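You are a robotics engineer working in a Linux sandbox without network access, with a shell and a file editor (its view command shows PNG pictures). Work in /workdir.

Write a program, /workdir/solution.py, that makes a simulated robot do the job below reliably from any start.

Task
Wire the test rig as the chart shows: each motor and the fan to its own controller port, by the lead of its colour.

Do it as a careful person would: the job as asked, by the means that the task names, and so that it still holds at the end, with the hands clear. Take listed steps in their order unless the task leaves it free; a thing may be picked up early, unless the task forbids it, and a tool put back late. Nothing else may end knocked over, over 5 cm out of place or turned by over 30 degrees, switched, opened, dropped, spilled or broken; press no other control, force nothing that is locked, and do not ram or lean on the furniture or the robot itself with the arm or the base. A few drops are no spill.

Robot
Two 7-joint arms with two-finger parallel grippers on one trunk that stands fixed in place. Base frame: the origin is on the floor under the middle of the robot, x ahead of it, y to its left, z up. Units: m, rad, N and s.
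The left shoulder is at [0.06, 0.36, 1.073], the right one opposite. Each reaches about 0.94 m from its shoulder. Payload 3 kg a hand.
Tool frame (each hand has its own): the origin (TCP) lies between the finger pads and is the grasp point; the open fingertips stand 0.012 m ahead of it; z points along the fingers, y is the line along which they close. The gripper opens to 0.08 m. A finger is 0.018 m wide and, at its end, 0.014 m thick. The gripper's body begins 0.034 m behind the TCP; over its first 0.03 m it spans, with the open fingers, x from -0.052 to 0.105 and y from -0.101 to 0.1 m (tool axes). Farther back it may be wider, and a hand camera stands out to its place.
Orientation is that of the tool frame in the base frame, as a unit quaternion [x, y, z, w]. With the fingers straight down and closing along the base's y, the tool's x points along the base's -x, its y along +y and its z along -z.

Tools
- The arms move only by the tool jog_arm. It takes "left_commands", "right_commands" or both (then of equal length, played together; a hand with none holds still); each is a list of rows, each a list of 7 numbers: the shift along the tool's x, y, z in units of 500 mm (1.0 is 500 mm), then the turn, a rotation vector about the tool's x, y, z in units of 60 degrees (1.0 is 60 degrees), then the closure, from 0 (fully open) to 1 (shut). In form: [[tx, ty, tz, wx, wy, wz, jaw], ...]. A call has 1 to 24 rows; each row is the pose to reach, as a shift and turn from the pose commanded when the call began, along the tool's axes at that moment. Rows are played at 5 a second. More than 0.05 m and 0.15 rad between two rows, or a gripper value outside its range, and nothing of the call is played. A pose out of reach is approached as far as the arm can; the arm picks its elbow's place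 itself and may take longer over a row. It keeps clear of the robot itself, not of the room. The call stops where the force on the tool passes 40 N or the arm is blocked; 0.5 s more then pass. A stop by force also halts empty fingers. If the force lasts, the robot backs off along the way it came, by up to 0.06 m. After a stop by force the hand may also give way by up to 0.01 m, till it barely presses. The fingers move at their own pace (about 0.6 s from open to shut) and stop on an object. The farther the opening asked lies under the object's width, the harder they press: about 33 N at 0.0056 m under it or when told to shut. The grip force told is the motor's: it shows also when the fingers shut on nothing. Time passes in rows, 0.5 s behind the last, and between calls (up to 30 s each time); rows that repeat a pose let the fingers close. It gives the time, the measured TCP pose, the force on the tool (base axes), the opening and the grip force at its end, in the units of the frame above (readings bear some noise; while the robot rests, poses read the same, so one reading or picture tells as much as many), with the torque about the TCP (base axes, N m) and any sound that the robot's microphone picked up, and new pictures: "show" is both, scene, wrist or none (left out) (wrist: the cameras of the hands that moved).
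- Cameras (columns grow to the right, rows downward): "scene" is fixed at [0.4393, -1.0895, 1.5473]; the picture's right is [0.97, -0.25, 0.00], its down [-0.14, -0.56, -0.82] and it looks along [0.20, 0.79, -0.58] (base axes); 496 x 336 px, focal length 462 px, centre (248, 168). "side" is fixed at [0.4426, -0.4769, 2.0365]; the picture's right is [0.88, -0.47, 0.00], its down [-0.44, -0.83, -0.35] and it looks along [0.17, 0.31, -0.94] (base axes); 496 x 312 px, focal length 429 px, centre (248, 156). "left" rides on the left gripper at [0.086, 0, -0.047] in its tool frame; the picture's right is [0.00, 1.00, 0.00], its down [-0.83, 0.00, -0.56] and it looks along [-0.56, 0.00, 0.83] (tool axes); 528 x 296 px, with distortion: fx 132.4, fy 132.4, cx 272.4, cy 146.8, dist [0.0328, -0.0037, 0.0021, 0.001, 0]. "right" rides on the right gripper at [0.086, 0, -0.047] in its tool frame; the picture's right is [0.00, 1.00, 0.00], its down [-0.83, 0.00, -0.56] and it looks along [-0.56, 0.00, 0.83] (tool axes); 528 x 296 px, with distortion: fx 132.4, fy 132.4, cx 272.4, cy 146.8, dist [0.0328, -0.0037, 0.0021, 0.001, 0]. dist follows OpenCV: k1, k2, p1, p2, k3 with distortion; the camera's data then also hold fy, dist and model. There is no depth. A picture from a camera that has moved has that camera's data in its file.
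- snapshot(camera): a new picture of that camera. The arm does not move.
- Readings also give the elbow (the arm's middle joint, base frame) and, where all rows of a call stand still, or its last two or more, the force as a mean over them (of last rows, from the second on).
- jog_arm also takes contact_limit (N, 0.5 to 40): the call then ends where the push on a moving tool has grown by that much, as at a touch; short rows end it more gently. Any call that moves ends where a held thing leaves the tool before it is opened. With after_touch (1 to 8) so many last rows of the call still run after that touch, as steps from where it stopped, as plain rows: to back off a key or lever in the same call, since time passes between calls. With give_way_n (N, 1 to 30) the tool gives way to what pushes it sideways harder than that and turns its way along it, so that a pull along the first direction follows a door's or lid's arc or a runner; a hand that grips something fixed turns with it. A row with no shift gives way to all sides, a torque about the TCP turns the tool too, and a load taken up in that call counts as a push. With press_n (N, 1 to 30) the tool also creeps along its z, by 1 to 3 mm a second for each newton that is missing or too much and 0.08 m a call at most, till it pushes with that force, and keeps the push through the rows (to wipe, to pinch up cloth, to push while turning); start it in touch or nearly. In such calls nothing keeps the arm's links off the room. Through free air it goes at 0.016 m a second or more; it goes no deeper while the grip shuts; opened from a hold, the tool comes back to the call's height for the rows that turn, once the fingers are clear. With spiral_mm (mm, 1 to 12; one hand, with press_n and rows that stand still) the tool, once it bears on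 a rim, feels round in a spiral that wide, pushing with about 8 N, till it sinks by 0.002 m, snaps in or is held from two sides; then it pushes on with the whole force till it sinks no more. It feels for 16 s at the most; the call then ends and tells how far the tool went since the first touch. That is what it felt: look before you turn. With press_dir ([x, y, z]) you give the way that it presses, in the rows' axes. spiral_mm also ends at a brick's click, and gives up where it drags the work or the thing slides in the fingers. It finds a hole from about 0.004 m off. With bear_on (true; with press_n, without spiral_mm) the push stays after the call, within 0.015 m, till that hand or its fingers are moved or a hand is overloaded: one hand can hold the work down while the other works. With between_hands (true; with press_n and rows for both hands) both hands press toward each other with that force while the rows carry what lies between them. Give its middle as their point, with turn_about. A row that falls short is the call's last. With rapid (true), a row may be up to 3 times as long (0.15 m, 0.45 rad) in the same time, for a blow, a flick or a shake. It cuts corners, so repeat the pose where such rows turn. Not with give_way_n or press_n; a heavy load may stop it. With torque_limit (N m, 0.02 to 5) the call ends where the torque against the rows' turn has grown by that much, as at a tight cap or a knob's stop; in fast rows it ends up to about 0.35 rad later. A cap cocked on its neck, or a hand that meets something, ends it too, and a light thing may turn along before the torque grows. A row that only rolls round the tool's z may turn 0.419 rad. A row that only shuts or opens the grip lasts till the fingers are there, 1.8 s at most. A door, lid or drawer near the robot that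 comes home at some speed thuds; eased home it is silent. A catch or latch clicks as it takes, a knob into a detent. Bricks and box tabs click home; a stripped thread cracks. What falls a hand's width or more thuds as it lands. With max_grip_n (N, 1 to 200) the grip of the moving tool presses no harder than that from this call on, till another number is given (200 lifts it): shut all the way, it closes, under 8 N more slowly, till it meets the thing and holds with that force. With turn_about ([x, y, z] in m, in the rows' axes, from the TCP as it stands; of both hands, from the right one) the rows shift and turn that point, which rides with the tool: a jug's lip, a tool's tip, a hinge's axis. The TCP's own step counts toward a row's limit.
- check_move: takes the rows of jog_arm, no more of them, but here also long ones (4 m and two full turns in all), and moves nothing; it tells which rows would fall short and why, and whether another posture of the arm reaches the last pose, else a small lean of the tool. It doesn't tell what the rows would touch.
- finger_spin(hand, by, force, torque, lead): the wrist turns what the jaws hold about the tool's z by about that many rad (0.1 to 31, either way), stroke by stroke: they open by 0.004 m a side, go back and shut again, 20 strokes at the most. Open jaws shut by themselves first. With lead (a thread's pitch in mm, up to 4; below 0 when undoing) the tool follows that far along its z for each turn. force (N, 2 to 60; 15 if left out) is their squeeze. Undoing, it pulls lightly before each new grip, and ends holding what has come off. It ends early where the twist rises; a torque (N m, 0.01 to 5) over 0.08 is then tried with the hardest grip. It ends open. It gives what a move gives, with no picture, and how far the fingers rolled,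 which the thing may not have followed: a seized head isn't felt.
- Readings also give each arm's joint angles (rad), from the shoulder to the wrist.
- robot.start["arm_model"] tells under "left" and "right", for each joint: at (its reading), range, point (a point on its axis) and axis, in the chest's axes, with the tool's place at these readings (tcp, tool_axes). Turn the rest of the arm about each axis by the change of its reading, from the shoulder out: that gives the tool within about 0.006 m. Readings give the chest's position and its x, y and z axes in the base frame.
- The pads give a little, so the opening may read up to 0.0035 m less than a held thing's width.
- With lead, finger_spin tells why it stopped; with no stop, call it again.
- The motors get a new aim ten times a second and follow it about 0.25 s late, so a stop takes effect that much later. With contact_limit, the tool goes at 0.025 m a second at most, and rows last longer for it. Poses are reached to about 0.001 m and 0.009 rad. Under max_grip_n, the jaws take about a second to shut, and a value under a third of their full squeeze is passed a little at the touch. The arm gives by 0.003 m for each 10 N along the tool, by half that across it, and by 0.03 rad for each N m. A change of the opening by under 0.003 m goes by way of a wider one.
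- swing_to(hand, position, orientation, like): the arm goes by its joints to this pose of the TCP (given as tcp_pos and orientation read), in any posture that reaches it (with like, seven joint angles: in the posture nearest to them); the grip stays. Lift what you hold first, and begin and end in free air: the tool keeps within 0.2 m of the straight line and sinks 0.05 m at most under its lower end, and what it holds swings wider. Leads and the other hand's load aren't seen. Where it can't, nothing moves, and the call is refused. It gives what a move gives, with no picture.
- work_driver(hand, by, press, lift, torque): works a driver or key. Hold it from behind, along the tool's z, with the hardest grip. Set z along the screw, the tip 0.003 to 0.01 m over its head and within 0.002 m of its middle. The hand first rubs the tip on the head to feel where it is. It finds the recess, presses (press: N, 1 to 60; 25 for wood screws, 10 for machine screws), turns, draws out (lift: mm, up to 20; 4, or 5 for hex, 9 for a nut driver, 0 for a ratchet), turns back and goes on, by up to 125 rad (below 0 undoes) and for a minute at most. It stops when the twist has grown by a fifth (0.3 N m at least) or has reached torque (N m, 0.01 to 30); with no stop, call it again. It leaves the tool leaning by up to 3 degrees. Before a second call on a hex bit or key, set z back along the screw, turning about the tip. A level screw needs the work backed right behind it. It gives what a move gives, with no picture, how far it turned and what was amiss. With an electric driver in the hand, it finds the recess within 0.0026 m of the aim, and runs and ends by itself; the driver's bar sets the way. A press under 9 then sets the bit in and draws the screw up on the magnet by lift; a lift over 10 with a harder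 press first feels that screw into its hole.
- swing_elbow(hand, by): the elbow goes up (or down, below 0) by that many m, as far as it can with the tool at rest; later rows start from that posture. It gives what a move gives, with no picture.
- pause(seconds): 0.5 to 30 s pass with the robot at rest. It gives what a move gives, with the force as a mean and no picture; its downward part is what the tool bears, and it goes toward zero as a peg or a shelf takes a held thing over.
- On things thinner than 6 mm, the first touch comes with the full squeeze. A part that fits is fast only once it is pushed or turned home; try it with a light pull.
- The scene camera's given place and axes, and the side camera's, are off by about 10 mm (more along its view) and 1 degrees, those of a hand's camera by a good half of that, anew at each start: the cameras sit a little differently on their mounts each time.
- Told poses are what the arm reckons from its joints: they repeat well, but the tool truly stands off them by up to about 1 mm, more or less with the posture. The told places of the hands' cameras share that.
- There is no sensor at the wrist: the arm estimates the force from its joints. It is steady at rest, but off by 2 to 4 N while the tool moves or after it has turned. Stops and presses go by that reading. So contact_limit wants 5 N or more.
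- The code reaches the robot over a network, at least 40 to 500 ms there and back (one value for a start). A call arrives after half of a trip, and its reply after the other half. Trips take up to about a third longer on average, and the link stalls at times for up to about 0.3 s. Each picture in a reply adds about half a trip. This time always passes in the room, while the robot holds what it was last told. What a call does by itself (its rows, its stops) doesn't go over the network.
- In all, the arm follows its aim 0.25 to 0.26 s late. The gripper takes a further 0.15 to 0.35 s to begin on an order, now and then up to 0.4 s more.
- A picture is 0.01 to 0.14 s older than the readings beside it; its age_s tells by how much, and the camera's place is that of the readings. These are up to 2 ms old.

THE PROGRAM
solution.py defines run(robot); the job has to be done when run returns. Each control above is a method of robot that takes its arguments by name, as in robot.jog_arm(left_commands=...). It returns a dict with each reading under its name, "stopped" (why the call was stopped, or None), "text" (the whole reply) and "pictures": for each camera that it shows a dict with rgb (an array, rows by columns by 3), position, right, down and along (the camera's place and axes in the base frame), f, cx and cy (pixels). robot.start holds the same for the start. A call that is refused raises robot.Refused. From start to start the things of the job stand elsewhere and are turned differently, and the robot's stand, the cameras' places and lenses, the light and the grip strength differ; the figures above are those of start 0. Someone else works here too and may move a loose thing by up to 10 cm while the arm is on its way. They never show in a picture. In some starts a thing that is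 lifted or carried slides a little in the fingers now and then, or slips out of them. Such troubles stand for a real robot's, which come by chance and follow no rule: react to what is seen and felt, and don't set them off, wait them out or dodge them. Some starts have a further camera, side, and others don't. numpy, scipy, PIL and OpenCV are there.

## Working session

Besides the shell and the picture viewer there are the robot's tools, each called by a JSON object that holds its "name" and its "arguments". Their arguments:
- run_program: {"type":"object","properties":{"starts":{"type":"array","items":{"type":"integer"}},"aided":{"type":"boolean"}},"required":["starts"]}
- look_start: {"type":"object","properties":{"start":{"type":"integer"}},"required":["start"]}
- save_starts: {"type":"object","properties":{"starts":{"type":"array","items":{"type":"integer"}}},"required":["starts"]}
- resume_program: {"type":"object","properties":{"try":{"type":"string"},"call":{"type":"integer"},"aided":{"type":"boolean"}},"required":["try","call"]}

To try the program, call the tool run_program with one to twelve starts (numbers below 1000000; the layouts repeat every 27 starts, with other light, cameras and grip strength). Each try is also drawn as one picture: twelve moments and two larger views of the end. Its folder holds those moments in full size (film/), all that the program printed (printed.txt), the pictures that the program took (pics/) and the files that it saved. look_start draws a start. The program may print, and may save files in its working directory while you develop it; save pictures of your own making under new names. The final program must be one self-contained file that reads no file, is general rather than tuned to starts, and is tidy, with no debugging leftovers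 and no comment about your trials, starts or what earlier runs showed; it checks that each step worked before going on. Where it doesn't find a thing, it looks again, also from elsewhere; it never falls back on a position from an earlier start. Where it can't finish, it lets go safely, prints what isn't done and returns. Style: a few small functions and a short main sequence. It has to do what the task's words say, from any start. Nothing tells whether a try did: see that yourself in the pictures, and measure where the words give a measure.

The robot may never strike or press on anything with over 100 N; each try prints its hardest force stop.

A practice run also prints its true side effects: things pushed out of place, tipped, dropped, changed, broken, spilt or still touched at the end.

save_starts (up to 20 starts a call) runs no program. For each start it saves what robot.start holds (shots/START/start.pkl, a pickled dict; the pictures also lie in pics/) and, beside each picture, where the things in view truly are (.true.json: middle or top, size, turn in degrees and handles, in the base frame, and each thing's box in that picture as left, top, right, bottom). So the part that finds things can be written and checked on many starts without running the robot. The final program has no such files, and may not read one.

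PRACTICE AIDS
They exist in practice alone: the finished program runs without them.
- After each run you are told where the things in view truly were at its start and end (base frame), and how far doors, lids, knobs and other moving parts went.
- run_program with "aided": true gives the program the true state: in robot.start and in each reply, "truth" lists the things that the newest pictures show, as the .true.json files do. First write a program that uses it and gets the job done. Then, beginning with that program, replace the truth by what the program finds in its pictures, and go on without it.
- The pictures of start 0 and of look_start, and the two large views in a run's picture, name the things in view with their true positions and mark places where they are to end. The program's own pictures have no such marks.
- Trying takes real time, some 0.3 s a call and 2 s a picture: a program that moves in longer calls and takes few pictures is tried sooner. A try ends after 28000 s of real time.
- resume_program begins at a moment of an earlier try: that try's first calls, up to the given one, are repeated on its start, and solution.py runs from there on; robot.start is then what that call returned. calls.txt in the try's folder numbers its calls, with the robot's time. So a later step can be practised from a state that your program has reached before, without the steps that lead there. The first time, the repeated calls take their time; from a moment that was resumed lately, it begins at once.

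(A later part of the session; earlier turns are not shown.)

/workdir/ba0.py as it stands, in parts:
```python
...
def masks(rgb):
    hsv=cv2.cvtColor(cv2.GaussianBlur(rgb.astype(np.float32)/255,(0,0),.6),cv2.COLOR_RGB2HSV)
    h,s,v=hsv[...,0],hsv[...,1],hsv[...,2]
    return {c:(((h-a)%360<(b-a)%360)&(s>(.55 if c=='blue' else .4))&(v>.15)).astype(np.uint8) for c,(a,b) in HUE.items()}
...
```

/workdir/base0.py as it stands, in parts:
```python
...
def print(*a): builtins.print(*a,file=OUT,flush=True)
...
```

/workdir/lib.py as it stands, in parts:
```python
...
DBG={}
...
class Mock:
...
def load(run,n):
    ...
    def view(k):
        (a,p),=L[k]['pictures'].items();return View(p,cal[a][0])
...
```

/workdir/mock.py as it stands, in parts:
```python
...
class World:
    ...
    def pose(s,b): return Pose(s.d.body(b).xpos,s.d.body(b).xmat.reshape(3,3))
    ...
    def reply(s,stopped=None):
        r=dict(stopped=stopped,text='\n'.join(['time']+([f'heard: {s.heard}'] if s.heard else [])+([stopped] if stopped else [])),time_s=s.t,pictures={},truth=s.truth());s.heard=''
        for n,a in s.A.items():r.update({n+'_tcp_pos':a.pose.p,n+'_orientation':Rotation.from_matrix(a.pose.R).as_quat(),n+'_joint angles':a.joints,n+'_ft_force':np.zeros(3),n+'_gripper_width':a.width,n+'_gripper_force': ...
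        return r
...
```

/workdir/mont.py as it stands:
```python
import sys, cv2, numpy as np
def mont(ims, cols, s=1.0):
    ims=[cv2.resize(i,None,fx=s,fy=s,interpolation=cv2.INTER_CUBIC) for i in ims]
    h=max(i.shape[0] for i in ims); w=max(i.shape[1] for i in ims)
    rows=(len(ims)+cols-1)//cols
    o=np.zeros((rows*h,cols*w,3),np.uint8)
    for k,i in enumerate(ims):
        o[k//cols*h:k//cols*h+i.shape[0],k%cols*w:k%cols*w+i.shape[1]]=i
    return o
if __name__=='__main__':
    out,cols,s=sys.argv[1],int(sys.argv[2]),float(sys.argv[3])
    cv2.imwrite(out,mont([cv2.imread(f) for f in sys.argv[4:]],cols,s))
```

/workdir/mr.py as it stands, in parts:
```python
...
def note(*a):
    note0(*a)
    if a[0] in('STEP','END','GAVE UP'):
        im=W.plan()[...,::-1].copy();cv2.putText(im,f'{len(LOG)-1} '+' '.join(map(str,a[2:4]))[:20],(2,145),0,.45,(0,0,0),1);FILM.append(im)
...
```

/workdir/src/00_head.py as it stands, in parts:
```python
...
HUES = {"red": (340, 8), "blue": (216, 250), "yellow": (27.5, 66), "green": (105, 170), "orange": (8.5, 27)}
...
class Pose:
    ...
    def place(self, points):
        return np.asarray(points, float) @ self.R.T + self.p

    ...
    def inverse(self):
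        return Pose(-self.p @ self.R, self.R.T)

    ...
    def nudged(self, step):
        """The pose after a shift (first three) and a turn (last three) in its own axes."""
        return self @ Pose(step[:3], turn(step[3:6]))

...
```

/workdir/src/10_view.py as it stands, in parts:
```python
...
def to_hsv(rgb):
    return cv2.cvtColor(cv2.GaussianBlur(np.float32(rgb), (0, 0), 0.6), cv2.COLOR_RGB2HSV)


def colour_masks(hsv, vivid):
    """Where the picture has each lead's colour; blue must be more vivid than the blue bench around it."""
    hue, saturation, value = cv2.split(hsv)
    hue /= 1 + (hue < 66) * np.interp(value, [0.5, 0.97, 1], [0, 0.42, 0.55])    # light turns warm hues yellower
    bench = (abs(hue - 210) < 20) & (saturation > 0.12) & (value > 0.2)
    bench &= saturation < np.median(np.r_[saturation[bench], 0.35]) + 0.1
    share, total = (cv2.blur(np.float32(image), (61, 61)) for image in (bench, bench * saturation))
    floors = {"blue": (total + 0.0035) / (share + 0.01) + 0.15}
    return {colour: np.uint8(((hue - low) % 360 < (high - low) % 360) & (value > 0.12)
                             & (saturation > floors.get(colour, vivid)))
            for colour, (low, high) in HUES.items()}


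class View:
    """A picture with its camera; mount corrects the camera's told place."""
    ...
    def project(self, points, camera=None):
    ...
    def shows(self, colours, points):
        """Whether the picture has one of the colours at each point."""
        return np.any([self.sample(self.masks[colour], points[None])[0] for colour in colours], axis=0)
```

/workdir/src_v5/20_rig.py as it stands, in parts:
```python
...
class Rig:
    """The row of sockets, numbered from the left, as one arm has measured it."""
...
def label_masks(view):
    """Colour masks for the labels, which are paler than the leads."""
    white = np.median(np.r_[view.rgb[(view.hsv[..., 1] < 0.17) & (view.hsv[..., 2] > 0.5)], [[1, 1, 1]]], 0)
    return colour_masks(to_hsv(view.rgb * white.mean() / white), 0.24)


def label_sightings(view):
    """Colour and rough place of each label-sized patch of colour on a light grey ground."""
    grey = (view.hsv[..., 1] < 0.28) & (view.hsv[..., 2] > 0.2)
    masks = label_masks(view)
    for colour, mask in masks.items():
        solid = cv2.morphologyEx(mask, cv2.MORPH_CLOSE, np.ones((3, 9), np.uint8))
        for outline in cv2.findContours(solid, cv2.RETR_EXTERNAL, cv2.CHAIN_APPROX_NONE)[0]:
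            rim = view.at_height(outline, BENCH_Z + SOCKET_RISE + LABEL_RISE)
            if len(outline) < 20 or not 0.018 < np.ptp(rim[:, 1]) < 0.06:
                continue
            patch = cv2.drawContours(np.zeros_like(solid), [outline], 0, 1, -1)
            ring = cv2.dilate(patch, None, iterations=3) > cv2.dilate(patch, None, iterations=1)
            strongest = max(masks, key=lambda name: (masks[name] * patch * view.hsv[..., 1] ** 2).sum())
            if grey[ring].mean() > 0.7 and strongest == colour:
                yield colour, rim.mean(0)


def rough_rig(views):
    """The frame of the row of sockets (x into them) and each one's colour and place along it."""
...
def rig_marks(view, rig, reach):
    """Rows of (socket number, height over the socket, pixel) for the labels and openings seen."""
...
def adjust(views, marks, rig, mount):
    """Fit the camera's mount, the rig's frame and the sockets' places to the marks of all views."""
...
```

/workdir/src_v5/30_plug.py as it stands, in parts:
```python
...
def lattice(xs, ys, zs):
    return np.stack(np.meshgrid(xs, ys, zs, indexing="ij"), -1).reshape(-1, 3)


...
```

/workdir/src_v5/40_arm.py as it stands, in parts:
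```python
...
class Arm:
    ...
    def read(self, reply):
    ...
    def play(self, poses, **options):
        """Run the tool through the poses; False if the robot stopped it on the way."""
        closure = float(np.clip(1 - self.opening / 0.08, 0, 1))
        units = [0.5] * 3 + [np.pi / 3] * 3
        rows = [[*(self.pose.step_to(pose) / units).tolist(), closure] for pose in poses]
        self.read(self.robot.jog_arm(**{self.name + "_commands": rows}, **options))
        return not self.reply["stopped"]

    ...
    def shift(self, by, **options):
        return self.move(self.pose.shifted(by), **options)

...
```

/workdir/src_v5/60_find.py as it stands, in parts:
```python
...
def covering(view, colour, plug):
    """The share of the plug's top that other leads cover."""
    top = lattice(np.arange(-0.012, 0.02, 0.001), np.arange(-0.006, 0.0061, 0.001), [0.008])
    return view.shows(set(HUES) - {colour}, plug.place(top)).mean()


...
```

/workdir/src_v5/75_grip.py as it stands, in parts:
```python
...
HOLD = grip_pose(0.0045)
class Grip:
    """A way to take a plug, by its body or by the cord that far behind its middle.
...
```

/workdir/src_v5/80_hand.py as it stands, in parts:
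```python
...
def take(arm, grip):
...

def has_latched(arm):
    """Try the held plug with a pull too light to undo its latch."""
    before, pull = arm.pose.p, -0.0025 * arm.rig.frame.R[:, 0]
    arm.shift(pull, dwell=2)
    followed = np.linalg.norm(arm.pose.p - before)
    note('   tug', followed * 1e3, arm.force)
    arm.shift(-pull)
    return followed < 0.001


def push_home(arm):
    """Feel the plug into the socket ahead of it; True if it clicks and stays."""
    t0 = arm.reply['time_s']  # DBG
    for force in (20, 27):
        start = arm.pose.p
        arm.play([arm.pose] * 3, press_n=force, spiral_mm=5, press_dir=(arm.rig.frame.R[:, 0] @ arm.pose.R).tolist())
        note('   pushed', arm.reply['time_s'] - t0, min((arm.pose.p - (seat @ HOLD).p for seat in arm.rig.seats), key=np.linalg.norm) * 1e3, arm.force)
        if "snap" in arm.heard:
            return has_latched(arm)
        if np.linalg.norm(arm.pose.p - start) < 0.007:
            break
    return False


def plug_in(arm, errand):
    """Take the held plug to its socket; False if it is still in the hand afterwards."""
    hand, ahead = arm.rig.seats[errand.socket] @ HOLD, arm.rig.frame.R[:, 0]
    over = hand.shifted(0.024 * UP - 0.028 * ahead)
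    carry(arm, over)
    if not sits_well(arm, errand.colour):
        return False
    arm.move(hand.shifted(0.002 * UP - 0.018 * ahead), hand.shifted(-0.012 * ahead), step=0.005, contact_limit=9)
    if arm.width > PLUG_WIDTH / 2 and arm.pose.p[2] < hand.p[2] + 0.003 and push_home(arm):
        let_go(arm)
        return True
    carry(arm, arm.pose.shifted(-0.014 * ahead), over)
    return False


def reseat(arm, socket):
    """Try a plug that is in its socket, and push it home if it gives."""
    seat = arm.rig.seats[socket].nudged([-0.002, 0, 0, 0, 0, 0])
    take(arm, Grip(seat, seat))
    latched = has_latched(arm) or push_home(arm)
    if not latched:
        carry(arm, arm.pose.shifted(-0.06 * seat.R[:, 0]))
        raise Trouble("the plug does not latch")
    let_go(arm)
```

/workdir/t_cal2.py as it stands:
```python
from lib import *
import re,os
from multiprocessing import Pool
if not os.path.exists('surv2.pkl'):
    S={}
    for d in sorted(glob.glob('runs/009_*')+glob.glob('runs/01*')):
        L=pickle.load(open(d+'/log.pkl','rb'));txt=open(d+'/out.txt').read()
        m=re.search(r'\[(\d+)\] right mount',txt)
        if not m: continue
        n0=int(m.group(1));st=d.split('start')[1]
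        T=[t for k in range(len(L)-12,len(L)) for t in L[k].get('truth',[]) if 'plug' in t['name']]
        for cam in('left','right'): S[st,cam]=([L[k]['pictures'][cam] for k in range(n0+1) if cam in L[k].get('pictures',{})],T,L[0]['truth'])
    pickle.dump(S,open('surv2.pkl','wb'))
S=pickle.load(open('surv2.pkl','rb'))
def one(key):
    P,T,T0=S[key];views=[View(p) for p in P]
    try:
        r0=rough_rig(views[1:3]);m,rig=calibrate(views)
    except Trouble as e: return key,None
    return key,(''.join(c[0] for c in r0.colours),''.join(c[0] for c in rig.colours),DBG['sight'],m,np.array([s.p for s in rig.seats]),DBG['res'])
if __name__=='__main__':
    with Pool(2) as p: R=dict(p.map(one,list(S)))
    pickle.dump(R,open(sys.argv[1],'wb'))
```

View /workdir/v/a.png

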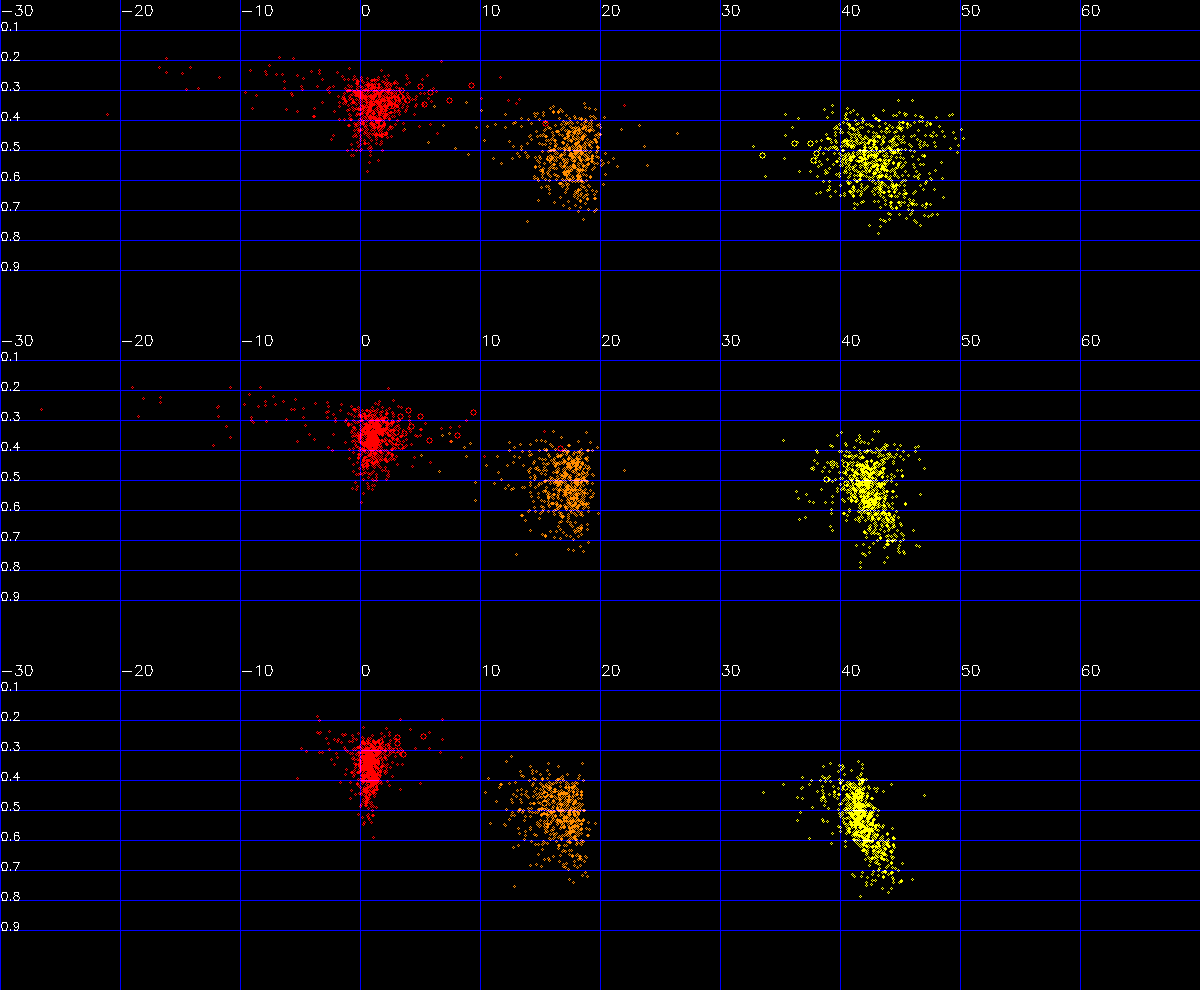

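```bash
cd /workdir && python - <<'E'
p='/workdir/src/10_view.py';s=open(p).read()
s=s.replace('''def colour_masks(hsv, vivid):''','''def has_hue(hue, colour):
    low, high = HUES[colour]
    return (hue - low) % 360 < (high - low) % 360


def colour_masks(hsv, vivid):''')
s=s.replace('''    return {colour: np.uint8(((hue - low) % 360 < (high - low) % 360) & (value > 0.12)
                             & (saturation > floors.get(colour, vivid)))
            for colour, (low, high) in HUES.items()}''','''    return {colour: np.uint8(has_hue(hue, colour) & (value > 0.12) & (saturation > floors.get(colour, vivid)))
            for colour in HUES}''')
open(p,'w').write(s)
p='/workdir/src/20_rig.py';s=open(p).read()
s=s.replace('''    """Colour masks for the labels, which are paler than the leads."""''','''    """Colour masks for the labels; these are so pale that red and orange share a mask."""''')
s=s.replace('''    return colour_masks(to_hsv(view.rgb * white.mean() / white), 0.24)
''','''    masks = colour_masks(to_hsv(view.rgb * white.mean() / white), 0.24)
    masks["red"] = masks["orange"] = masks["red"] | masks["orange"]
    return masks
''')
s=s.replace('''    masks = label_masks(view)
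    for colour, mask in masks.items():''','''    for colour, mask in label_masks(view).items():''')
s=s.replace('''            strongest = max(masks, key=lambda name: (masks[name] * patch * view.hsv[..., 1] ** 2).sum())
            if grey[ring].mean() > 0.7 and strongest == colour:
''','''            tint = np.median(view.rgb[patch * mask > 0], 0) / (np.median(view.rgb[ring], 0) + 0.001)
            if grey[ring].mean() > 0.7 and has_hue(to_hsv([[tint]])[0, 0, 0], colour):
''')
open(p,'w').write(s)
E
cat > t_cal3.py <<'E'
import pickle,numpy as np,sys
np.set_printoptions(precision=1,suppress=True,linewidth=200)
B=pickle.load(open(sys.argv[1],'rb'))
import os
if not os.path.exists('seatT.pkl'):
    S=pickle.load(open('surv2.pkl','rb'));pickle.dump({k:v[1] for k,v in S.items()},open('seatT.pkl','wb'))
S=pickle.load(open('seatT.pkl','rb'))
full='rbrbygoygo';E={}
for k,b in B.items():
    if b is None or not(full.startswith(b[1]) or full.endswith(b[1])) or b[0][0 if k[1]=='left' else -1]!=('r' if k[1]=='left' else 'o'): print(k,b and b[:3])
    if b is None: continue
    T=np.array([t['centre'] for t in S[k] if t['centre'][2]>.765])
    if not len(T): continue
    seats=b[4][:5] if k[1]=='left' else b[4][-5:]
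    e=np.array([min(s-T,key=np.linalg.norm) for s in seats])*1e3;e=e[np.linalg.norm(e,axis=1)<15]
    if len(e): E[k]=np.r_[np.median(e,0),b[5]*10]
A=np.array(list(E.values()));print(len(A),A.mean(0),A.std(0),sum(b[2].sum() for b in B.values() if b))
for k,e in E.items():
    if abs(e-A.mean(0))[:3].max()>1.4: print(k,e,B[k][3]*1e3)
E
python t_cal3.py calB.pkl; OMP_NUM_THREADS=1 python t_cal2.py calC.pkl; python t_cal3.py calC.pkl
```

```text
('25', 'right') ('rbrbygoyg', 'rbrbygoygo', array([ 4,  7, 11, 13, 14, 14, 12, 12, 11,  9]))
('78', 'left') ('rbobygo', 'rbobygo', array([13,  0, 13, 15, 12, 12,  7,  7,  3]))
('88', 'right') ('rbrbygoygo', 'rrbygoygo', array([ 4,  0,  9, 11, 13, 11, 10, 11, 10,  9]))
104 [-0.2 -0.2 -0.7  4.5] [0.7 0.8 0.5 0.6] 8849
('3', 'left') [-0.4  1.5 -0.9  4.4] [-0.   2.5 -0.9 -6.8 -9.7  2.1]
('20', 'right') [ 0.7  1.8 -0.7  3.8] [-2.7  1.6 -3.4  0.9  2.6 -6.3]
('22', 'right') [ 1.1  1.5 -0.5  4.3] [ -6.7   3.7 -14.4   4.6   5.9  -4.1]
('37', 'right') [-1.7 -1.2 -1.6  4.6] [ -3.2   0.3 -10.9  -3.8  -0.5   9.7]
('42', 'right') [ 0.7 -2.2 -0.2  4.1] [-0.  -2.4 -2.9 10.9 -3.1 -2.2]
('43', 'right') [ 1.8 -0.3 -0.6  4.6] [-6.5 -2.3 -8.  -3.3  0.2  3.3]
('77', 'left') [-0.9 -1.9 -0.6  4.3] [-9.5  4.2  2.3  4.8  1.3 12.9]
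('79', 'right') [-2.5  2.   1.5  6.2] [ 4.3  7.6 -6.4 -0.7  3.8 -1.2]
('25', 'right') ('rbrbygoyg', 'rbrbygoygo', array([ 4,  7, 11, 13, 14, 14, 12, 12, 11,  9]))
104 [-0.2 -0.2 -0.7  4.5] [0.7 0.8 0.5 0.6] 8868
('3', 'left') [-0.4  1.5 -0.9  4.4] [ 0.   2.4 -0.9 -6.8 -9.7  2. ]
('20', 'right') [ 0.7  1.8 -0.7  3.8] [-2.7  1.6 -3.4  0.9  2.6 -6.3]
('22', 'right') [ 1.1  1.5 -0.5  4.3] [ -6.7   3.7 -14.4   4.6   5.9  -4.1]
('37', 'right') [-1.7 -1.2 -1.6  4.5] [ -3.2   0.3 -10.9  -3.8  -0.5   9.7]
('42', 'right') [ 0.7 -2.2 -0.2  4.1] [-0.  -2.4 -2.9 10.9 -3.1 -2.2]
('43', 'right') [ 1.8 -0.3 -0.6  4.6] [-6.5 -2.3 -8.1 -3.3  0.1  3.3]
('77', 'left') [-0.9 -1.9 -0.6  4.3] [-9.5  4.2  2.3  4.8  1.3 12.9]
('79', 'right') [-2.5  2.   1.5  6.2] [ 4.3  7.6 -6.4 -0.7  3.7 -1.2]
```

```bash
cd /workdir && cat > t_c79.py <<'E'
from lib import *
S=pickle.load(open('surv2.pkl','rb'));P=S['79','right'][0];views=[View(p) for p in P]
print([p.get('age_s') for p in P])
mount, rig = np.zeros(6), rough_rig(views[1:])
for reach in (0.02, 0.01, 0.004, 0.003,.003,.003):
    marks = [rig_marks(view, rig, reach) for view in views]
    mount, frame, sockets = adjust(views, marks, rig, mount)
    rig = Rig(frame, sockets)
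    for view in views: view.camera = view.told.nudged(mount)
    print(mount*1e3,frame.p*1e3,frame.yaw,DBG['res'],[len(m) for m in marks])
ims=[]
for v,seen in zip(views,marks):
    pts=frame.place(np.c_[0*seen[:,0],rig.along[seen[:,0].astype(int)],seen[:,1]]);e=v.project(pts)-seen[:,2:]
    im=(v.rgb[...,::-1]*255).astype(np.uint8)
    for q,d in zip(seen[:,2:],e): cv2.line(im,tuple(np.int32(q)),tuple(np.int32(q+40*d)),(255,0,255))
    ims.append(im[:200])
cv2.imwrite('v/a.png',mont(ims,3))
E
python t_c79.py
```

```text
[0.045, 0.033, 0.021, 0.039, 0.03, 0.03, 0.05, 0.021, 0.02, 0.048]
[ 4.36  7.07 -5.47 -0.8   3.7  -1.23] [ 791.71 -168.1   770.79] 0.00800489334070329 1.0714018365547744 [8, 9, 8, 1, 3, 3, 5, 5, 2, 0]
[ 4.22  7.21 -6.57 -1.24  4.13 -0.68] [ 791.72 -168.1   771.58] 0.007554467113336689 0.5543406197927166 [8, 9, 8, 1, 3, 4, 5, 5, 3, 0]
[ 4.28  7.62 -6.45 -0.51  3.77 -1.14] [ 791.42 -168.1   771.57] 0.007494555872091551 0.6326844673813306 [17, 19, 16, 3, 7, 10, 12, 11, 8, 0]
[ 4.26  7.56 -6.4  -0.7   3.74 -1.22] [ 791.46 -168.1   771.48] 0.007522372695363923 0.6228750040297677 [16, 19, 16, 3, 7, 10, 12, 11, 8, 0]
[ 4.26  7.58 -6.36 -0.67  3.74 -1.23] [ 791.44 -168.1   771.45] 0.007509461062621119 0.628117072124844 [15, 19, 16, 3, 7, 10, 12, 11, 8, 0]
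[ 4.26  7.58 -6.36 -0.69  3.75 -1.22] [ 791.45 -168.1   771.45] 0.007510107810374546 0.6289853271543157 [15, 19, 16, 3, 7, 10, 12, 11, 8, 0]
```

View /workdir/v/a.png

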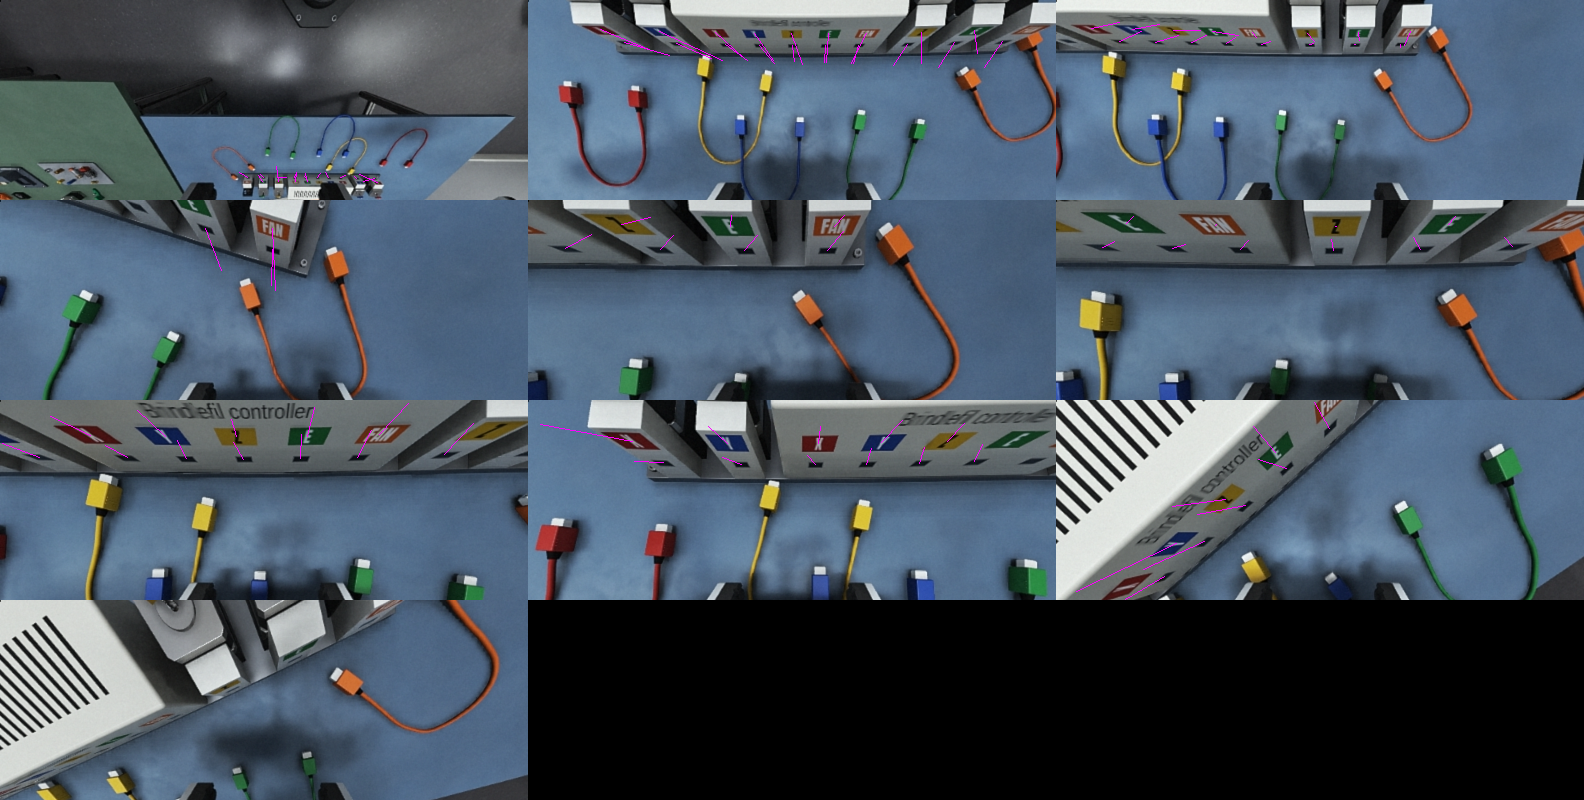

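```bash
cd /workdir && cat > t_ih2.py <<'E'
from lib import *
import re
R=[];TG=[]
for d in sorted(glob.glob('runs/01[123]*')):
    run=d[5:];txt=open(d+'/out.txt').read()
    L,arms,view=load(run,50)
    for l in txt.split('\n'):
        s=re.match(r'\[(\d+)\] (STEP|CHECK) (\w+) (\w+)',l)
        if s: kind,hand,col=s.group(2,3,4)
        s=re.match(r'\[(\d+)\]\s+in hand',l)
        if s:
            k=int(s.group(1));a=arms[hand=='right'];a.read(L[k-1]);v=view(k);plug=a.pose@HOLD.inverse()
            top = v.shows([col], plug.place(lattice(np.linspace(-0.009, 0.009, 10), [-0.004, 0, 0.004], [0.0065]))).mean()
            R.append((top,covering(v,col,plug),run,k,col))
        s=re.match(r'\[(\d+)\]\s+tug',l)
        if s:
            k=int(s.group(1));TG.append((kind,run,k,(np.array(L[k-1][hand+'_tcp_pos'])-L[k][hand+'_tcp_pos'])*1e3,L[k-1][hand+'_ft_force'][0],L[k][hand+'_ft_force'][0]))
print(len(R));[print(r) for r in R if r[0]<.6 or r[1]>.03]
for kind in('STEP','CHECK'):
    A=np.array([np.r_[t[3],t[4:]] for t in TG if t[0]==kind]);print(kind,len(A));print(np.percentile(A,[0,1,50,99,100],axis=0))
[print(t) for t in TG if np.linalg.norm(t[3])>.6]
E
python t_ih2.py
```

```text
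401
(np.float64(0.4), np.float64(0.0), '012_start42', 238, 'green')
STEP 361
[[ 0.   -0.2  -0.1  -5.6   1.7 ]
 [ 0.   -0.1   0.   -4.34  2.18]
 [ 0.1   0.    0.   -1.6   5.7 ]
 [ 0.2   0.1   0.1   1.24  8.34]
 [ 0.3   0.1   0.2   1.5   9.  ]]
CHECK 116
[[ 0.   -0.3  -0.1  -5.    3.6 ]
 [ 0.   -0.27  0.   -3.47  3.96]
 [ 0.1   0.    0.1  -0.2   7.  ]
 [ 0.6   0.2   0.37  2.07 10.37]
 [ 0.8   0.3   0.4   2.4  10.5 ]]
('CHECK', '013_start70', 1485, array([0.6, 0.3, 0.4]), 2.4, 10.4)
('CHECK', '013_start92', 385, array([0.6, 0. , 0.1]), 0.8, 8.7)
('CHECK', '013_start92', 485, array([0.8, 0.2, 0.4]), 0.7, 10.5)
```

```bash
cd /workdir && cat mkboot.py; tail -5 runs/012_start41/calls.txt | cut -c1-150; tail -8 runs/012_start41/out.txt | cut -c1-250; sed -n '/CHECK right orange 9/,$p' runs/013_start92/out.txt | cut -c1-300; grep -m3 -B3 -A3 pushed runs/013_start92/out.txt | cut -c1-400
```

```text
import sys,pickle
D=pickle.load(open(f'runs/{sys.argv[1]}/dbg.pkl','rb'))
pickle.dump(dict(cal=D['cal'],latched=[int(c) for c in sys.argv[2]],tries=[int(c) for c in sys.argv[-1]]),open('boot.pkl','wb'))
483 806.7 s snapshot
484 807.6 s jog_arm
485 807.7 s snapshot
486 811.0 s jog_arm
487 813.4 s jog_arm
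[475]    >> the right tool went since the first touch: [0.0069, -0.0007, 0.0006] | heard: snap | stopped in row 3 (right hand): it sank and bears again, or is held from two sides; the commanded pose is now the measured one
[475]    pushed 4.899999999999977 [ 1.319 -0.261  0.942] [-0.8 -1.5 -1.6]
[476]    tug 0.14142135623729393 [ 4.8 -0.4 -1.8]
[479]    OK
[479]       true yellow [([0.782, -0.025, 0.77], 0.0, 88), ([0.782, -0.19, 0.77], -2.0, 90)]
[485] LOOK filled [0, 1, 2, 3, 4, 5, 6, 7, 8, 9] []
[485] END 18
[487] wall 1202.011088848114 cpu 75.070256505
[479] CHECK right orange 9 t 809.1 []
[483]    down [0.351 0.146 0.052] [ 0.9 -2.6  1.1]
[484]    width 0.0151 26.8
[485]    tug 0.9165151389911701 [10.5 -1.2  1.5]
[489]       true orange [([0.782, -0.022, 0.77], 1.0, 89), ([0.782, -0.22, 0.77], -3.0, 89)]
[494] LOOK filled [0, 1, 2, 3, 4, 5, 6, 7, 8, 9] []
[494] END 13
[496] wall 1083.6582317352295 cpu 52.469581159
[57]    width 0.0154 26.6
[60]    in hand [0. 0. 0. 0. 0. 0.] 0.7333333333333333 true [ 1.9  0.1  1.1  0.2 -0.4 -0.8] cover 0.0 0.0154
[62]    >> the right tool went since the first touch: [0.0065, 0.0003, 0.0006] | heard: snap | stopped in row 3 (right hand): it sank and bears again, or is held from two sides; the commanded pose is now the measured one
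[62]    pushed 4.099999999999994 [0.508 0.466 0.252] [-2.9 -1.4  0.3]
[63]    tug 0.17320508075686863 [ 5.9 -1.  -1.6]
[67]    OK
[67]       true green [([0.638, -0.023, 0.746], 59.0, 90), ([0.782, -0.155, 0.771], 0.0, 88)]
--
[83]    width 0.0151 26.5
[86]    in hand [0. 0. 0. 0. 0. 0.] 0.6333333333333333 true [ 0.4  1.6  1.2  0.5 -0.2 -0. ] cover 0.0 0.0151
[88]    >> the left tool went since the first touch: [0.0065, -0.0003, 0.0005] | heard: snap | stopped in row 3 (left hand): it sank and bears again, or is held from two sides; the commanded pose is now the measured one
[88]    pushed 4.099999999999994 [ 1.314 -0.125 -0.076] [-2.3  1.3  0.4]
[89]    tug 0.09999999999998899 [ 3.5  0.2 -0.6]
[93]    OK
[93]       true green [([0.782, 0.027, 0.77], 0.0, 88), ([0.782, -0.155, 0.771], 0.0, 88)]
--
[109]    width 0.0151 27.3
[112]    in hand [0. 0. 0. 0. 0. 0.] 1.0 true [ 0.8 -0.2 -0.   0.2  0.3 -0.1] cover 0.002403846153846154 0.0151
[114]    >> the right tool went since the first touch: [0.0066, 0.0001, 0.0008] | heard: snap | stopped in row 3 (right hand): it sank and bears again, or is held from two sides; the commanded pose is now the measured one
[114]    pushed 4.099999999999994 [1.72  0.873 1.052] [-4.1 -0.8  0.6]
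[115]    tug 0.14142135623729393 [ 5.3  0.4 -2.4]
[119]    OK
[119]       true orange [([0.782, -0.021, 0.771], 0.0, 87), ([0.654, -0.239, 0.746], -76.0, 90)]
```

```bash
cd /workdir && python - <<'E'
p='/workdir/src/80_hand.py';s=open(p).read()
a=s.index('def has_latched');b=s.index('def plug_in')
s=s[:a]+'''def has_latched(arm):
    """Try the held plug with a pull too light to undo its latch."""
    before, ahead = arm.pose.p, arm.rig.frame.R[:, 0]
    arm.shift(-0.0022 * ahead, dwell=2)
    followed = (before - arm.pose.p) @ ahead
    note('   tug', followed * 1e3, arm.force)
    arm.shift(0.0022 * ahead)
    return followed < 0.001


def press_ahead(arm, force, rows, **options):
    ahead = arm.rig.frame.R[:, 0] @ arm.pose.R
    arm.play([arm.pose] * rows, press_n=force, press_dir=ahead.tolist(), **options)


def push_home(arm):
    """Feel the plug into the socket ahead of it; True if it clicks and stays."""
    t0 = arm.reply['time_s']  # DBG
    for force in (20, 27):
        start = arm.pose.p
        press_ahead(arm, force, 3, spiral_mm=5)
        note('   pushed', arm.reply['time_s'] - t0, min((arm.pose.p - (seat @ HOLD).p for seat in arm.rig.seats), key=np.linalg.norm) * 1e3, arm.force)
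        if "snap" in arm.heard:
            return has_latched(arm)
        if np.linalg.norm(arm.pose.p - start) < 0.007:
            break
    return False


'''+s[b:]
s=s.replace('''    """Try a plug that is in its socket, and push it home if it gives."""
    seat = arm.rig.seats[socket].nudged([-0.002, 0, 0, 0, 0, 0])
    take(arm, Grip(seat, seat))
    latched = has_latched(arm) or push_home(arm)
    if not latched:
''','''    """Press home a plug that is in its socket and try its latch; draw it out if it will not hold."""
    seat = arm.rig.seats[socket].nudged([-0.002, 0, 0, 0, 0, 0])
    take(arm, Grip(seat, seat))
    p0 = arm.pose.p  # DBG
    press_ahead(arm, 20, 8)
    note('   pressed', (arm.pose.p - p0) * 1e3, arm.force, arm.heard)
    if not (has_latched(arm) or push_home(arm)):
''')
open(p,'w').write(s)
E
./mk.sh; python mkboot.py 012_start41 0123456789 0123456789
```

```text
(no output)
```

{"name": "resume_program", "arguments": {"try": "012_start41", "call": 484, "aided": true}}

```text
start 41: the program ran to its end; ended at 1024 s after 131 calls; force stops 0; side effects: none; picture: runs/014_start41/film.png
truly, at the start (base frame, m): red lead middle [0.683, 0.281, 0.743]; red plug middle [0.787, 0.276, 0.746], turned -121.0 degrees; red plug middle [0.735, 0.191, 0.746], turned -121.0 degrees; blue lead middle [0.63, -0.019, 0.743]; blue plug middle [0.705, 0.054, 0.746], turned -75.0 degrees; blue plug middle [0.732, -0.043, 0.746], turned -75.0 degrees; yellow lead middle [0.657, -0.038, 0.745]; yellow plug middle [0.751, 0.012, 0.746], turned -96.0 degrees; yellow plug middle [0.741, -0.088, 0.746], turned -96.0 degrees; green lead middle [0.576, -0.142, 0.743]; green plug middle [0.664, -0.086, 0.746], turned -86.0 degrees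; green plug middle [0.671, -0.186, 0.746], turned -86.0 degrees; orange lead middle [0.632, -0.337, 0.743]; orange plug middle [0.719, -0.279, 0.746], turned -85.0 degrees; orange plug middle [0.727, -0.379, 0.746], turned -85.0 degrees
truly, at the end (base frame, m): red lead middle [0.695, 0.141, 0.756]; red plug middle [0.783, 0.21, 0.77], turned -90.0 degrees; red plug middle [0.782, 0.071, 0.77], turned -90.0 degrees; blue lead middle [0.694, 0.082, 0.758]; blue plug middle [0.783, 0.14, 0.77], turned -90.0 degrees; blue plug middle [0.782, 0.023, 0.771], turned -90.0 degrees; yellow lead middle [0.698, -0.109, 0.759]; yellow plug middle [0.782, -0.025, 0.77], turned -90.0 degrees; yellow plug middle [0.782, -0.19, 0.77], turned -90.0 degrees; green lead middle [0.7, -0.164, 0.756]; green plug middle [0.782, -0.073, 0.77], turned -90.0 degrees; green plug middle [0.782, -0.255, 0.77], turned -90.0 degrees; orange lead middle [0.704, -0.218, 0.754]; orange plug middle [0.782, -0.121, 0.77], turned -90.0 degrees; orange plug middle [0.782, -0.32, 0.77], turned -90.0 degrees
```

```bash
cd /workdir && grep -E "CHECK|pressed|tug|>>|down" runs/014_start41/out.txt | cut -c1-200
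```

```text
[4] CHECK left red 0 t 809.1 []
[8]    down [0.011 0.253 0.161] [ 0.4 -0.9 -0.2]
[10]    pressed [ 0.4 -0.1  0.1] [-19.3   1.    3.8] 
[11]    tug 0.0999769693927601 [-12.1   1.1   2.5]
[16] CHECK left blue 1 t 831.5 []
[20]    down [0.127 0.577 0.061] [0.3 1.4 0. ]
[22]    pressed [ 0.3 -0.2  0.1] [-20.2   3.7   4.6] 
[23]    tug 0.0999999973485552 [-13.1   3.    3.1]
[28] CHECK left red 2 t 850.5 []
[32]    down [0.743 0.188 0.361] [ 0.1  0.1 -1.2]
[34]    pressed [ 0.3 -0.1  0.1] [-20.3   3.5   3.4] 
[35]    tug 0.0 [-13.5   2.4   2.2]
[40] CHECK left blue 3 t 869.5 []
[44]    down [ 0.354 -0.196  0.361] [-0.4 -0.9 -0.5]
[46]    pressed [ 3.3  0.2 -0.1] [-20.3   2.9   5.1] 
[47]    tug 0.0999999973485552 [-13.7   1.9   3.4]
[52] CHECK right yellow 4 t 870.2 []
[56]    down [-0.081 -0.56  -0.358] [ 0.   0.8 -1.7]
[58]    pressed [0.3 0.3 0.1] [-23.8  -5.    2.8] 
[59]    tug 5.185083432406929e-05 [-15.9  -2.5   0.9]
[64] CHECK right green 5 t 914.0 []
[68]    down [-0.005  0.231  0.042] [ 0.4  1.4 -1.1]
[70]    pressed [0.3 0.1 0.2] [-20.4  -6.5   3.5] 
[71]    tug 5.1850834324071094e-05 [-13.7  -3.2   2.2]
[76] CHECK right orange 6 t 934.2 []
[80]    down [ 0.67  -0.445  0.242] [-0.7 -1.9  2. ]
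[82]    pressed [0.4 0.3 0.2] [-19.9  -4.9   7.3] 
[83]    tug 0.099999986557443 [-12.8  -2.9   5.3]
[88] CHECK right yellow 7 t 953.2 []
[92]    down [-0.266  0.598 -0.058] [-0.7  0.7  2.6]
[94]    pressed [0.5 0.  0.2] [-20.3  -1.5   5.4] 
[95]    tug 0.0 [-11.7  -0.2   3.6]
[100] CHECK right green 8 t 972.4 []
[104]    down [ 0.2   -0.495 -0.458] [ 1.9 -1.4  0.2]
[106]    pressed [0.4 0.2 0.1] [-19.5  -2.4   5.4] 
[107]    tug 5.185083432406389e-05 [-12.9  -1.3   3.4]
[113] CHECK right orange 9 t 993.6 []
[117]    down [-0.433 -1.182  0.042] [-0.1  0.2  1.7]
[119]    pressed [0.4 0.3 0.2] [-22.9   1.    5.1] 
[120]    tug 0.099999986557443 [-14.2   1.    2.9]
```

```bash
cd /workdir && python - <<'E'
p='/workdir/src/80_hand.py';s=open(p).read()
s=s.replace('''def press_ahead(arm, force, rows, **options):
    ahead = arm.rig.frame.R[:, 0] @ arm.pose.R
    arm.play([arm.pose] * rows, press_n=force, press_dir=ahead.tolist(), **options)
''','''def press_ahead(arm, force):
    ahead = arm.rig.frame.R[:, 0] @ arm.pose.R
    arm.play([arm.pose] * 3, press_n=force, spiral_mm=5, press_dir=ahead.tolist())
''').replace('press_ahead(arm, force, 3, spiral_mm=5)','press_ahead(arm, force)').replace('press_ahead(arm, 20, 8)','press_ahead(arm, 20)')
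open(p,'w').write(s)
E
./mk.sh
```

```text
(no output)
```

{"name": "resume_program", "arguments": {"try": "012_start41", "call": 484, "aided": true}}

```text
start 41: the program ran to its end; ended at 1117 s after 134 calls; force stops 0; side effects: none; picture: runs/015_start41/film.png
truly, at the start (base frame, m): red lead middle [0.683, 0.281, 0.743]; red plug middle [0.787, 0.276, 0.746], turned -121.0 degrees; red plug middle [0.735, 0.191, 0.746], turned -121.0 degrees; blue lead middle [0.63, -0.019, 0.743]; blue plug middle [0.705, 0.054, 0.746], turned -75.0 degrees; blue plug middle [0.732, -0.043, 0.746], turned -75.0 degrees; yellow lead middle [0.657, -0.038, 0.745]; yellow plug middle [0.751, 0.012, 0.746], turned -96.0 degrees; yellow plug middle [0.741, -0.088, 0.746], turned -96.0 degrees; green lead middle [0.576, -0.142, 0.743]; green plug middle [0.664, -0.086, 0.746], turned -86.0 degrees; green plug middle [0.671, -0.186, 0.746], turned -86.0 degrees; orange lead middle [0.632, -0.337, 0.743]; orange plug middle [0.719, -0.279, 0.746], turned -85.0 degrees; orange plug middle [0.727, -0.379, 0.746], turned -85.0 degrees
truly, at the end (base frame, m): red lead middle [0.695, 0.141, 0.757]; red plug middle [0.782, 0.209, 0.771], turned -90.0 degrees; red plug middle [0.782, 0.071, 0.771], turned -90.0 degrees; blue lead middle [0.694, 0.082, 0.758]; blue plug middle [0.782, 0.14, 0.77], turned -90.0 degrees; blue plug middle [0.782, 0.023, 0.771], turned -90.0 degrees; yellow lead middle [0.698, -0.109, 0.759]; yellow plug middle [0.782, -0.025, 0.771], turned -90.0 degrees; yellow plug middle [0.782, -0.191, 0.77], turned -90.0 degrees; green lead middle [0.7, -0.165, 0.757]; green plug middle [0.782, -0.074, 0.771], turned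 -89.0 degrees; green plug middle [0.782, -0.255, 0.771], turned -90.0 degrees; orange lead middle [0.704, -0.218, 0.755]; orange plug middle [0.782, -0.122, 0.77], turned -90.0 degrees; orange plug middle [0.782, -0.32, 0.771], turned -90.0 degrees
```

```bash
cd /workdir && grep -E "CHECK|pressed|tug|>>|true" runs/015_start41/out.txt | cut -c1-260
```

```text
[4] CHECK left red 0 t 809.1 []
[10]    >> the left tool went since the first touch: [0.0006, 0.0006, 0.0013] | stopped in row 3 (left hand): it sank and bears again, or is held from two sides; the commanded pose is now the measured one
[10]    pressed [0.6 0.4 1.2] [-3.4  0.  -0.4] 
[11]    tug 0.0 [ 1.3 -0.7 -1.5]
[15]       true red [([0.782, 0.21, 0.771], 0.0, 87), ([0.782, 0.071, 0.77], -1.0, 89)]
[16] CHECK left blue 1 t 836.0 []
[22]    >> the left tool went since the first touch: [0.0005, 0.0007, 0.0008] | stopped in row 3 (left hand): it sank and bears again, or is held from two sides; the commanded pose is now the measured one
[22]    pressed [0.7 0.9 1. ] [-3.4 -0.9 -1.1] 
[23]    tug 0.1000230253043503 [ 0.8 -1.9 -0.8]
[27]       true blue [([0.782, 0.14, 0.771], 0.0, 88), ([0.779, 0.023, 0.771], -1.0, 87)]
[28] CHECK left red 2 t 859.9 []
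[34]    >> the left tool went since the first touch: [0.0005, 0.0006, 0.0007] | stopped in row 3 (left hand): it sank and bears again, or is held from two sides; the commanded pose is now the measured one
[34]    pressed [0.6 0.7 0.9] [-0.5 -0.1  1.1] 
[35]    tug 0.20002302265290547 [ 6.6 -2.7  0.6]
[39]       true red [([0.782, 0.21, 0.771], 0.0, 87), ([0.782, 0.071, 0.771], 0.0, 88)]
[40] CHECK left blue 3 t 883.2 []
[46]    >> the left tool went since the first touch: [0.0032, 0.0006, 0.0006] | stopped in row 3 (left hand): it sank and bears again, or is held from two sides; the commanded pose is now the measured one
[46]    pressed [3.4 0.7 0.5] [-0.6 -0.3 -0.9] 
[47]    tug 2.3027955795088358e-05 [ 2.3 -1.8 -1. ]
[51]       true blue [([0.782, 0.14, 0.77], 0.0, 88), ([0.782, 0.023, 0.771], 0.0, 85)]
[53] CHECK right yellow 4 t 884.0 []
[59]    >> the right tool went since the first touch: [0.0005, 0.0, 0.0011] | stopped in row 3 (right hand): it sank and bears again, or is held from two sides; the commanded pose is now the measured one
[59]    pressed [0.6 0.1 1.1] [-2.8 -1.7  0.6] 
[60]    tug 0.099999986557443 [ 2.7 -1.   0.6]
[64]       true yellow [([0.782, -0.025, 0.771], 0.0, 87), ([0.782, -0.19, 0.77], -2.0, 90)]
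[65] CHECK right green 5 t 942.6 []
[71]    >> the right tool went since the first touch: [0.0002, -0.0004, 0.0006] | stopped in row 3 (right hand): it sank and bears again, or is held from two sides; the commanded pose is now the measured one
[71]    pressed [ 0.  -0.3  0.8] [-1.5 -0.4  0.7] 
[72]    tug 0.0 [ 2.9 -0.3  0.1]
[76]       true green [([0.782, -0.073, 0.771], 1.0, 87), ([0.782, -0.255, 0.77], -1.0, 88)]
[77] CHECK right orange 6 t 966.3 []
[83]    >> the right tool went since the first touch: [0.0, -0.0003, -0.0002]
[83]    pressed [ 0.1 -0.2 -0.2] [-5.5  0.8  7. ] 
[84]    tug 0.099999986557443 [2.  2.2 4.7]
[88]       true orange [([0.782, -0.122, 0.77], 0.0, 91), ([0.782, -0.32, 0.77], -2.0, 90)]
[89] CHECK right yellow 7 t 1000.7 []
[95]    >> the right tool went since the first touch: [0.0003, -0.001, -0.0002]
[95]    pressed [ 0.7 -0.9  0. ] [-5.4  1.2  7.9] 
[96]    tug 0.0 [-0.1  0.7  7.1]
[100]       true yellow [([0.782, -0.025, 0.771], 0.0, 87), ([0.782, -0.191, 0.77], 0.0, 90)]
[102] CHECK right green 8 t 1035.4 []
[108]    >> the right tool went since the first touch: [0.0004, -0.0007, 0.0007]
[108]    pressed [ 0.2 -0.6  0.6] [-8.1 -0.1  0.5] 
[109]    tug 5.1850834324092676e-05 [-0.2  3.  -1.1]
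[113]       true green [([0.782, -0.074, 0.771], 1.0, 88), ([0.782, -0.255, 0.771], 0.0, 88)]
[115] CHECK right orange 9 t 1070.7 []
[121]    >> the right tool went since the first touch: [0.0005, -0.0012, 0.0008]
[121]    pressed [ 0.8 -1.3  0.9] [-10.6   0.2   5.5] 
[122]    tug 0.099999986557443 [-5.2 -0.7  3.6]
[126]       true orange [([0.782, -0.122, 0.77], 0.0, 91), ([0.782, -0.32, 0.771], 0.0, 88)]
```

```bash
cd /workdir && python - <<'E'
p='/workdir/src/80_hand.py';s=open(p).read()
a=s.index('def has_latched');b=s.index('def push_home')
s=s[:a]+'''def strain(arm, by):
    """Load the held plug along its socket, 3 N for each millimetre, and ease off; returns how far it went."""
    before, ahead = arm.pose.p, arm.rig.frame.R[:, 0]
    arm.shift(by * ahead, step=0.003, dwell=2)
    went = (arm.pose.p - before) @ ahead
    note('   tug' if by < 0 else '   pressed', abs(went) * 1e3, arm.force)
    arm.shift((max(went, 0) - by) * ahead)
    return went


def has_latched(arm):
    """Try the held plug with a pull too light to undo its latch."""
    return strain(arm, -0.0023) > -0.001


'''+s[b:]
s=s.replace('press_ahead(arm, force)','arm.play([arm.pose] * 3, press_n=force, spiral_mm=5, press_dir=(arm.rig.frame.R[:, 0] @ arm.pose.R).tolist())')
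s=s.replace('''    p0 = arm.pose.p  # DBG
    press_ahead(arm, 20)
    note('   pressed', (arm.pose.p - p0) * 1e3, arm.force, arm.heard)
''','''    strain(arm, 0.007)
''')
open(p,'w').write(s)
E
./mk.sh; cat sm.py
```

```text
import sys,re
def out(l):
    if not re.fullmatch(r'\[\d+\] \w \w+ \d: @\S+ \S+ \S+ w1[45]\.\d held\([^)]*\) push \d+s\([^)]*\) OK|.*: check w1[45]\.\d|',l):print(re.sub(r"( MISSING \{[^}]*\})+",r"\1",re.sub(r" held\([^)]*\) push 0s\([^)]*\)| BADFIND[^]]*\]","",l)))
for d in sys.argv[1:]:
    print('==',d);line=''
    for l in open(f'runs/{d}/out.txt'):
        m=re.match(r'\[(\d+)\]\s+(.*)',l)
        if not m: line+='\n'+l.rstrip();continue
        n,t=m.groups();t=re.sub(r'\s+',' ',t)
        if t.startswith(('STEP','CHECK')):out(line);w=t.split();line=f'[{n}] {w[1][0].upper()} {w[2]} {w[3]}:'+' check'*(w[0]=='CHECK')
        elif t.startswith('fit'):
            m=re.match(r'fit \((\S+) (\S+) (\S+) yaw (\S+) up (\S+)\) (\S+) cover (\S+) err (.*)',t);g=m.groups()
            line+=' @%.3f %.3f %.0f°'%(float(g[0]),float(g[1]),float(g[3]))
            if float(g[2])>.748 or abs(float(g[4]))>3:line+=f' z{g[2]} up{g[4]}'
            if float(g[5])>.25:line+=' mis%.2f'%float(g[5])
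            if float(g[6])>.02:line+=' cov%.2f'%float(g[6])
            e=[float(x) for x in g[7].strip('[]').split()]
            if max(map(abs,e[:3]))>2.2 or max(map(abs,e[3:]))>5:line+=' ERR'+g[7]
        elif t.startswith('down'):
            z=float(re.findall(r'-?\d+\.?\d*',t)[2])
            if abs(z)>1.8:line+=' dz%.1f'%z
        elif t.startswith('width'):line+=' w%.1f'%(float(t.split()[1])*1e3)
        elif t.startswith('in hand'):
            v=[float(x) for x in re.findall(r'-?\d+\.?\d*(?:e-?\d+)?',t)]
            line+=' held(%.1f %.1f %.0f°)'%(v[7],v[9],v[11])+(' top%.2f'%v[6] if v[6]<.6 else '')
            if v[13]>.03:line+=' hcov%.2f'%v[13]
        elif t.startswith('pushed'):
            v=[float(x) for x in re.findall(r'-?\d+\.?\d*',t)];line+=' push %.0fs(%.1f %.1f %.1f)'%tuple(v[:4])
        elif t.startswith('tug'):line+=' '+t[:9] if float(t.split()[1])>.4 else ''
        elif t.startswith('GRIP'):line+='' if re.match(r'GRIP c0.[02]0 e0.[02]0 k0.00 yaw-?\d+ *$',t) else t[4:]
        elif t.startswith('>>'):
            if 'snap' in t and 'sank' in t:continue
            line+=f' <{n}:'+t[3:].replace('; the commanded pose is now the measured one','').replace('stopped in row','row').replace('the force on the tool changed by as much as was asked; the commanded pose now lies on the row\'s line, as far along as the tool got','touch').replace(' (left hand)','').replace(' (right hand)','')[:150]+'>'
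        elif t.startswith(('LOOK','free fit','true','left mount','right mount')):pass
        else:line+=' '+t[:140]
    out(line)
```

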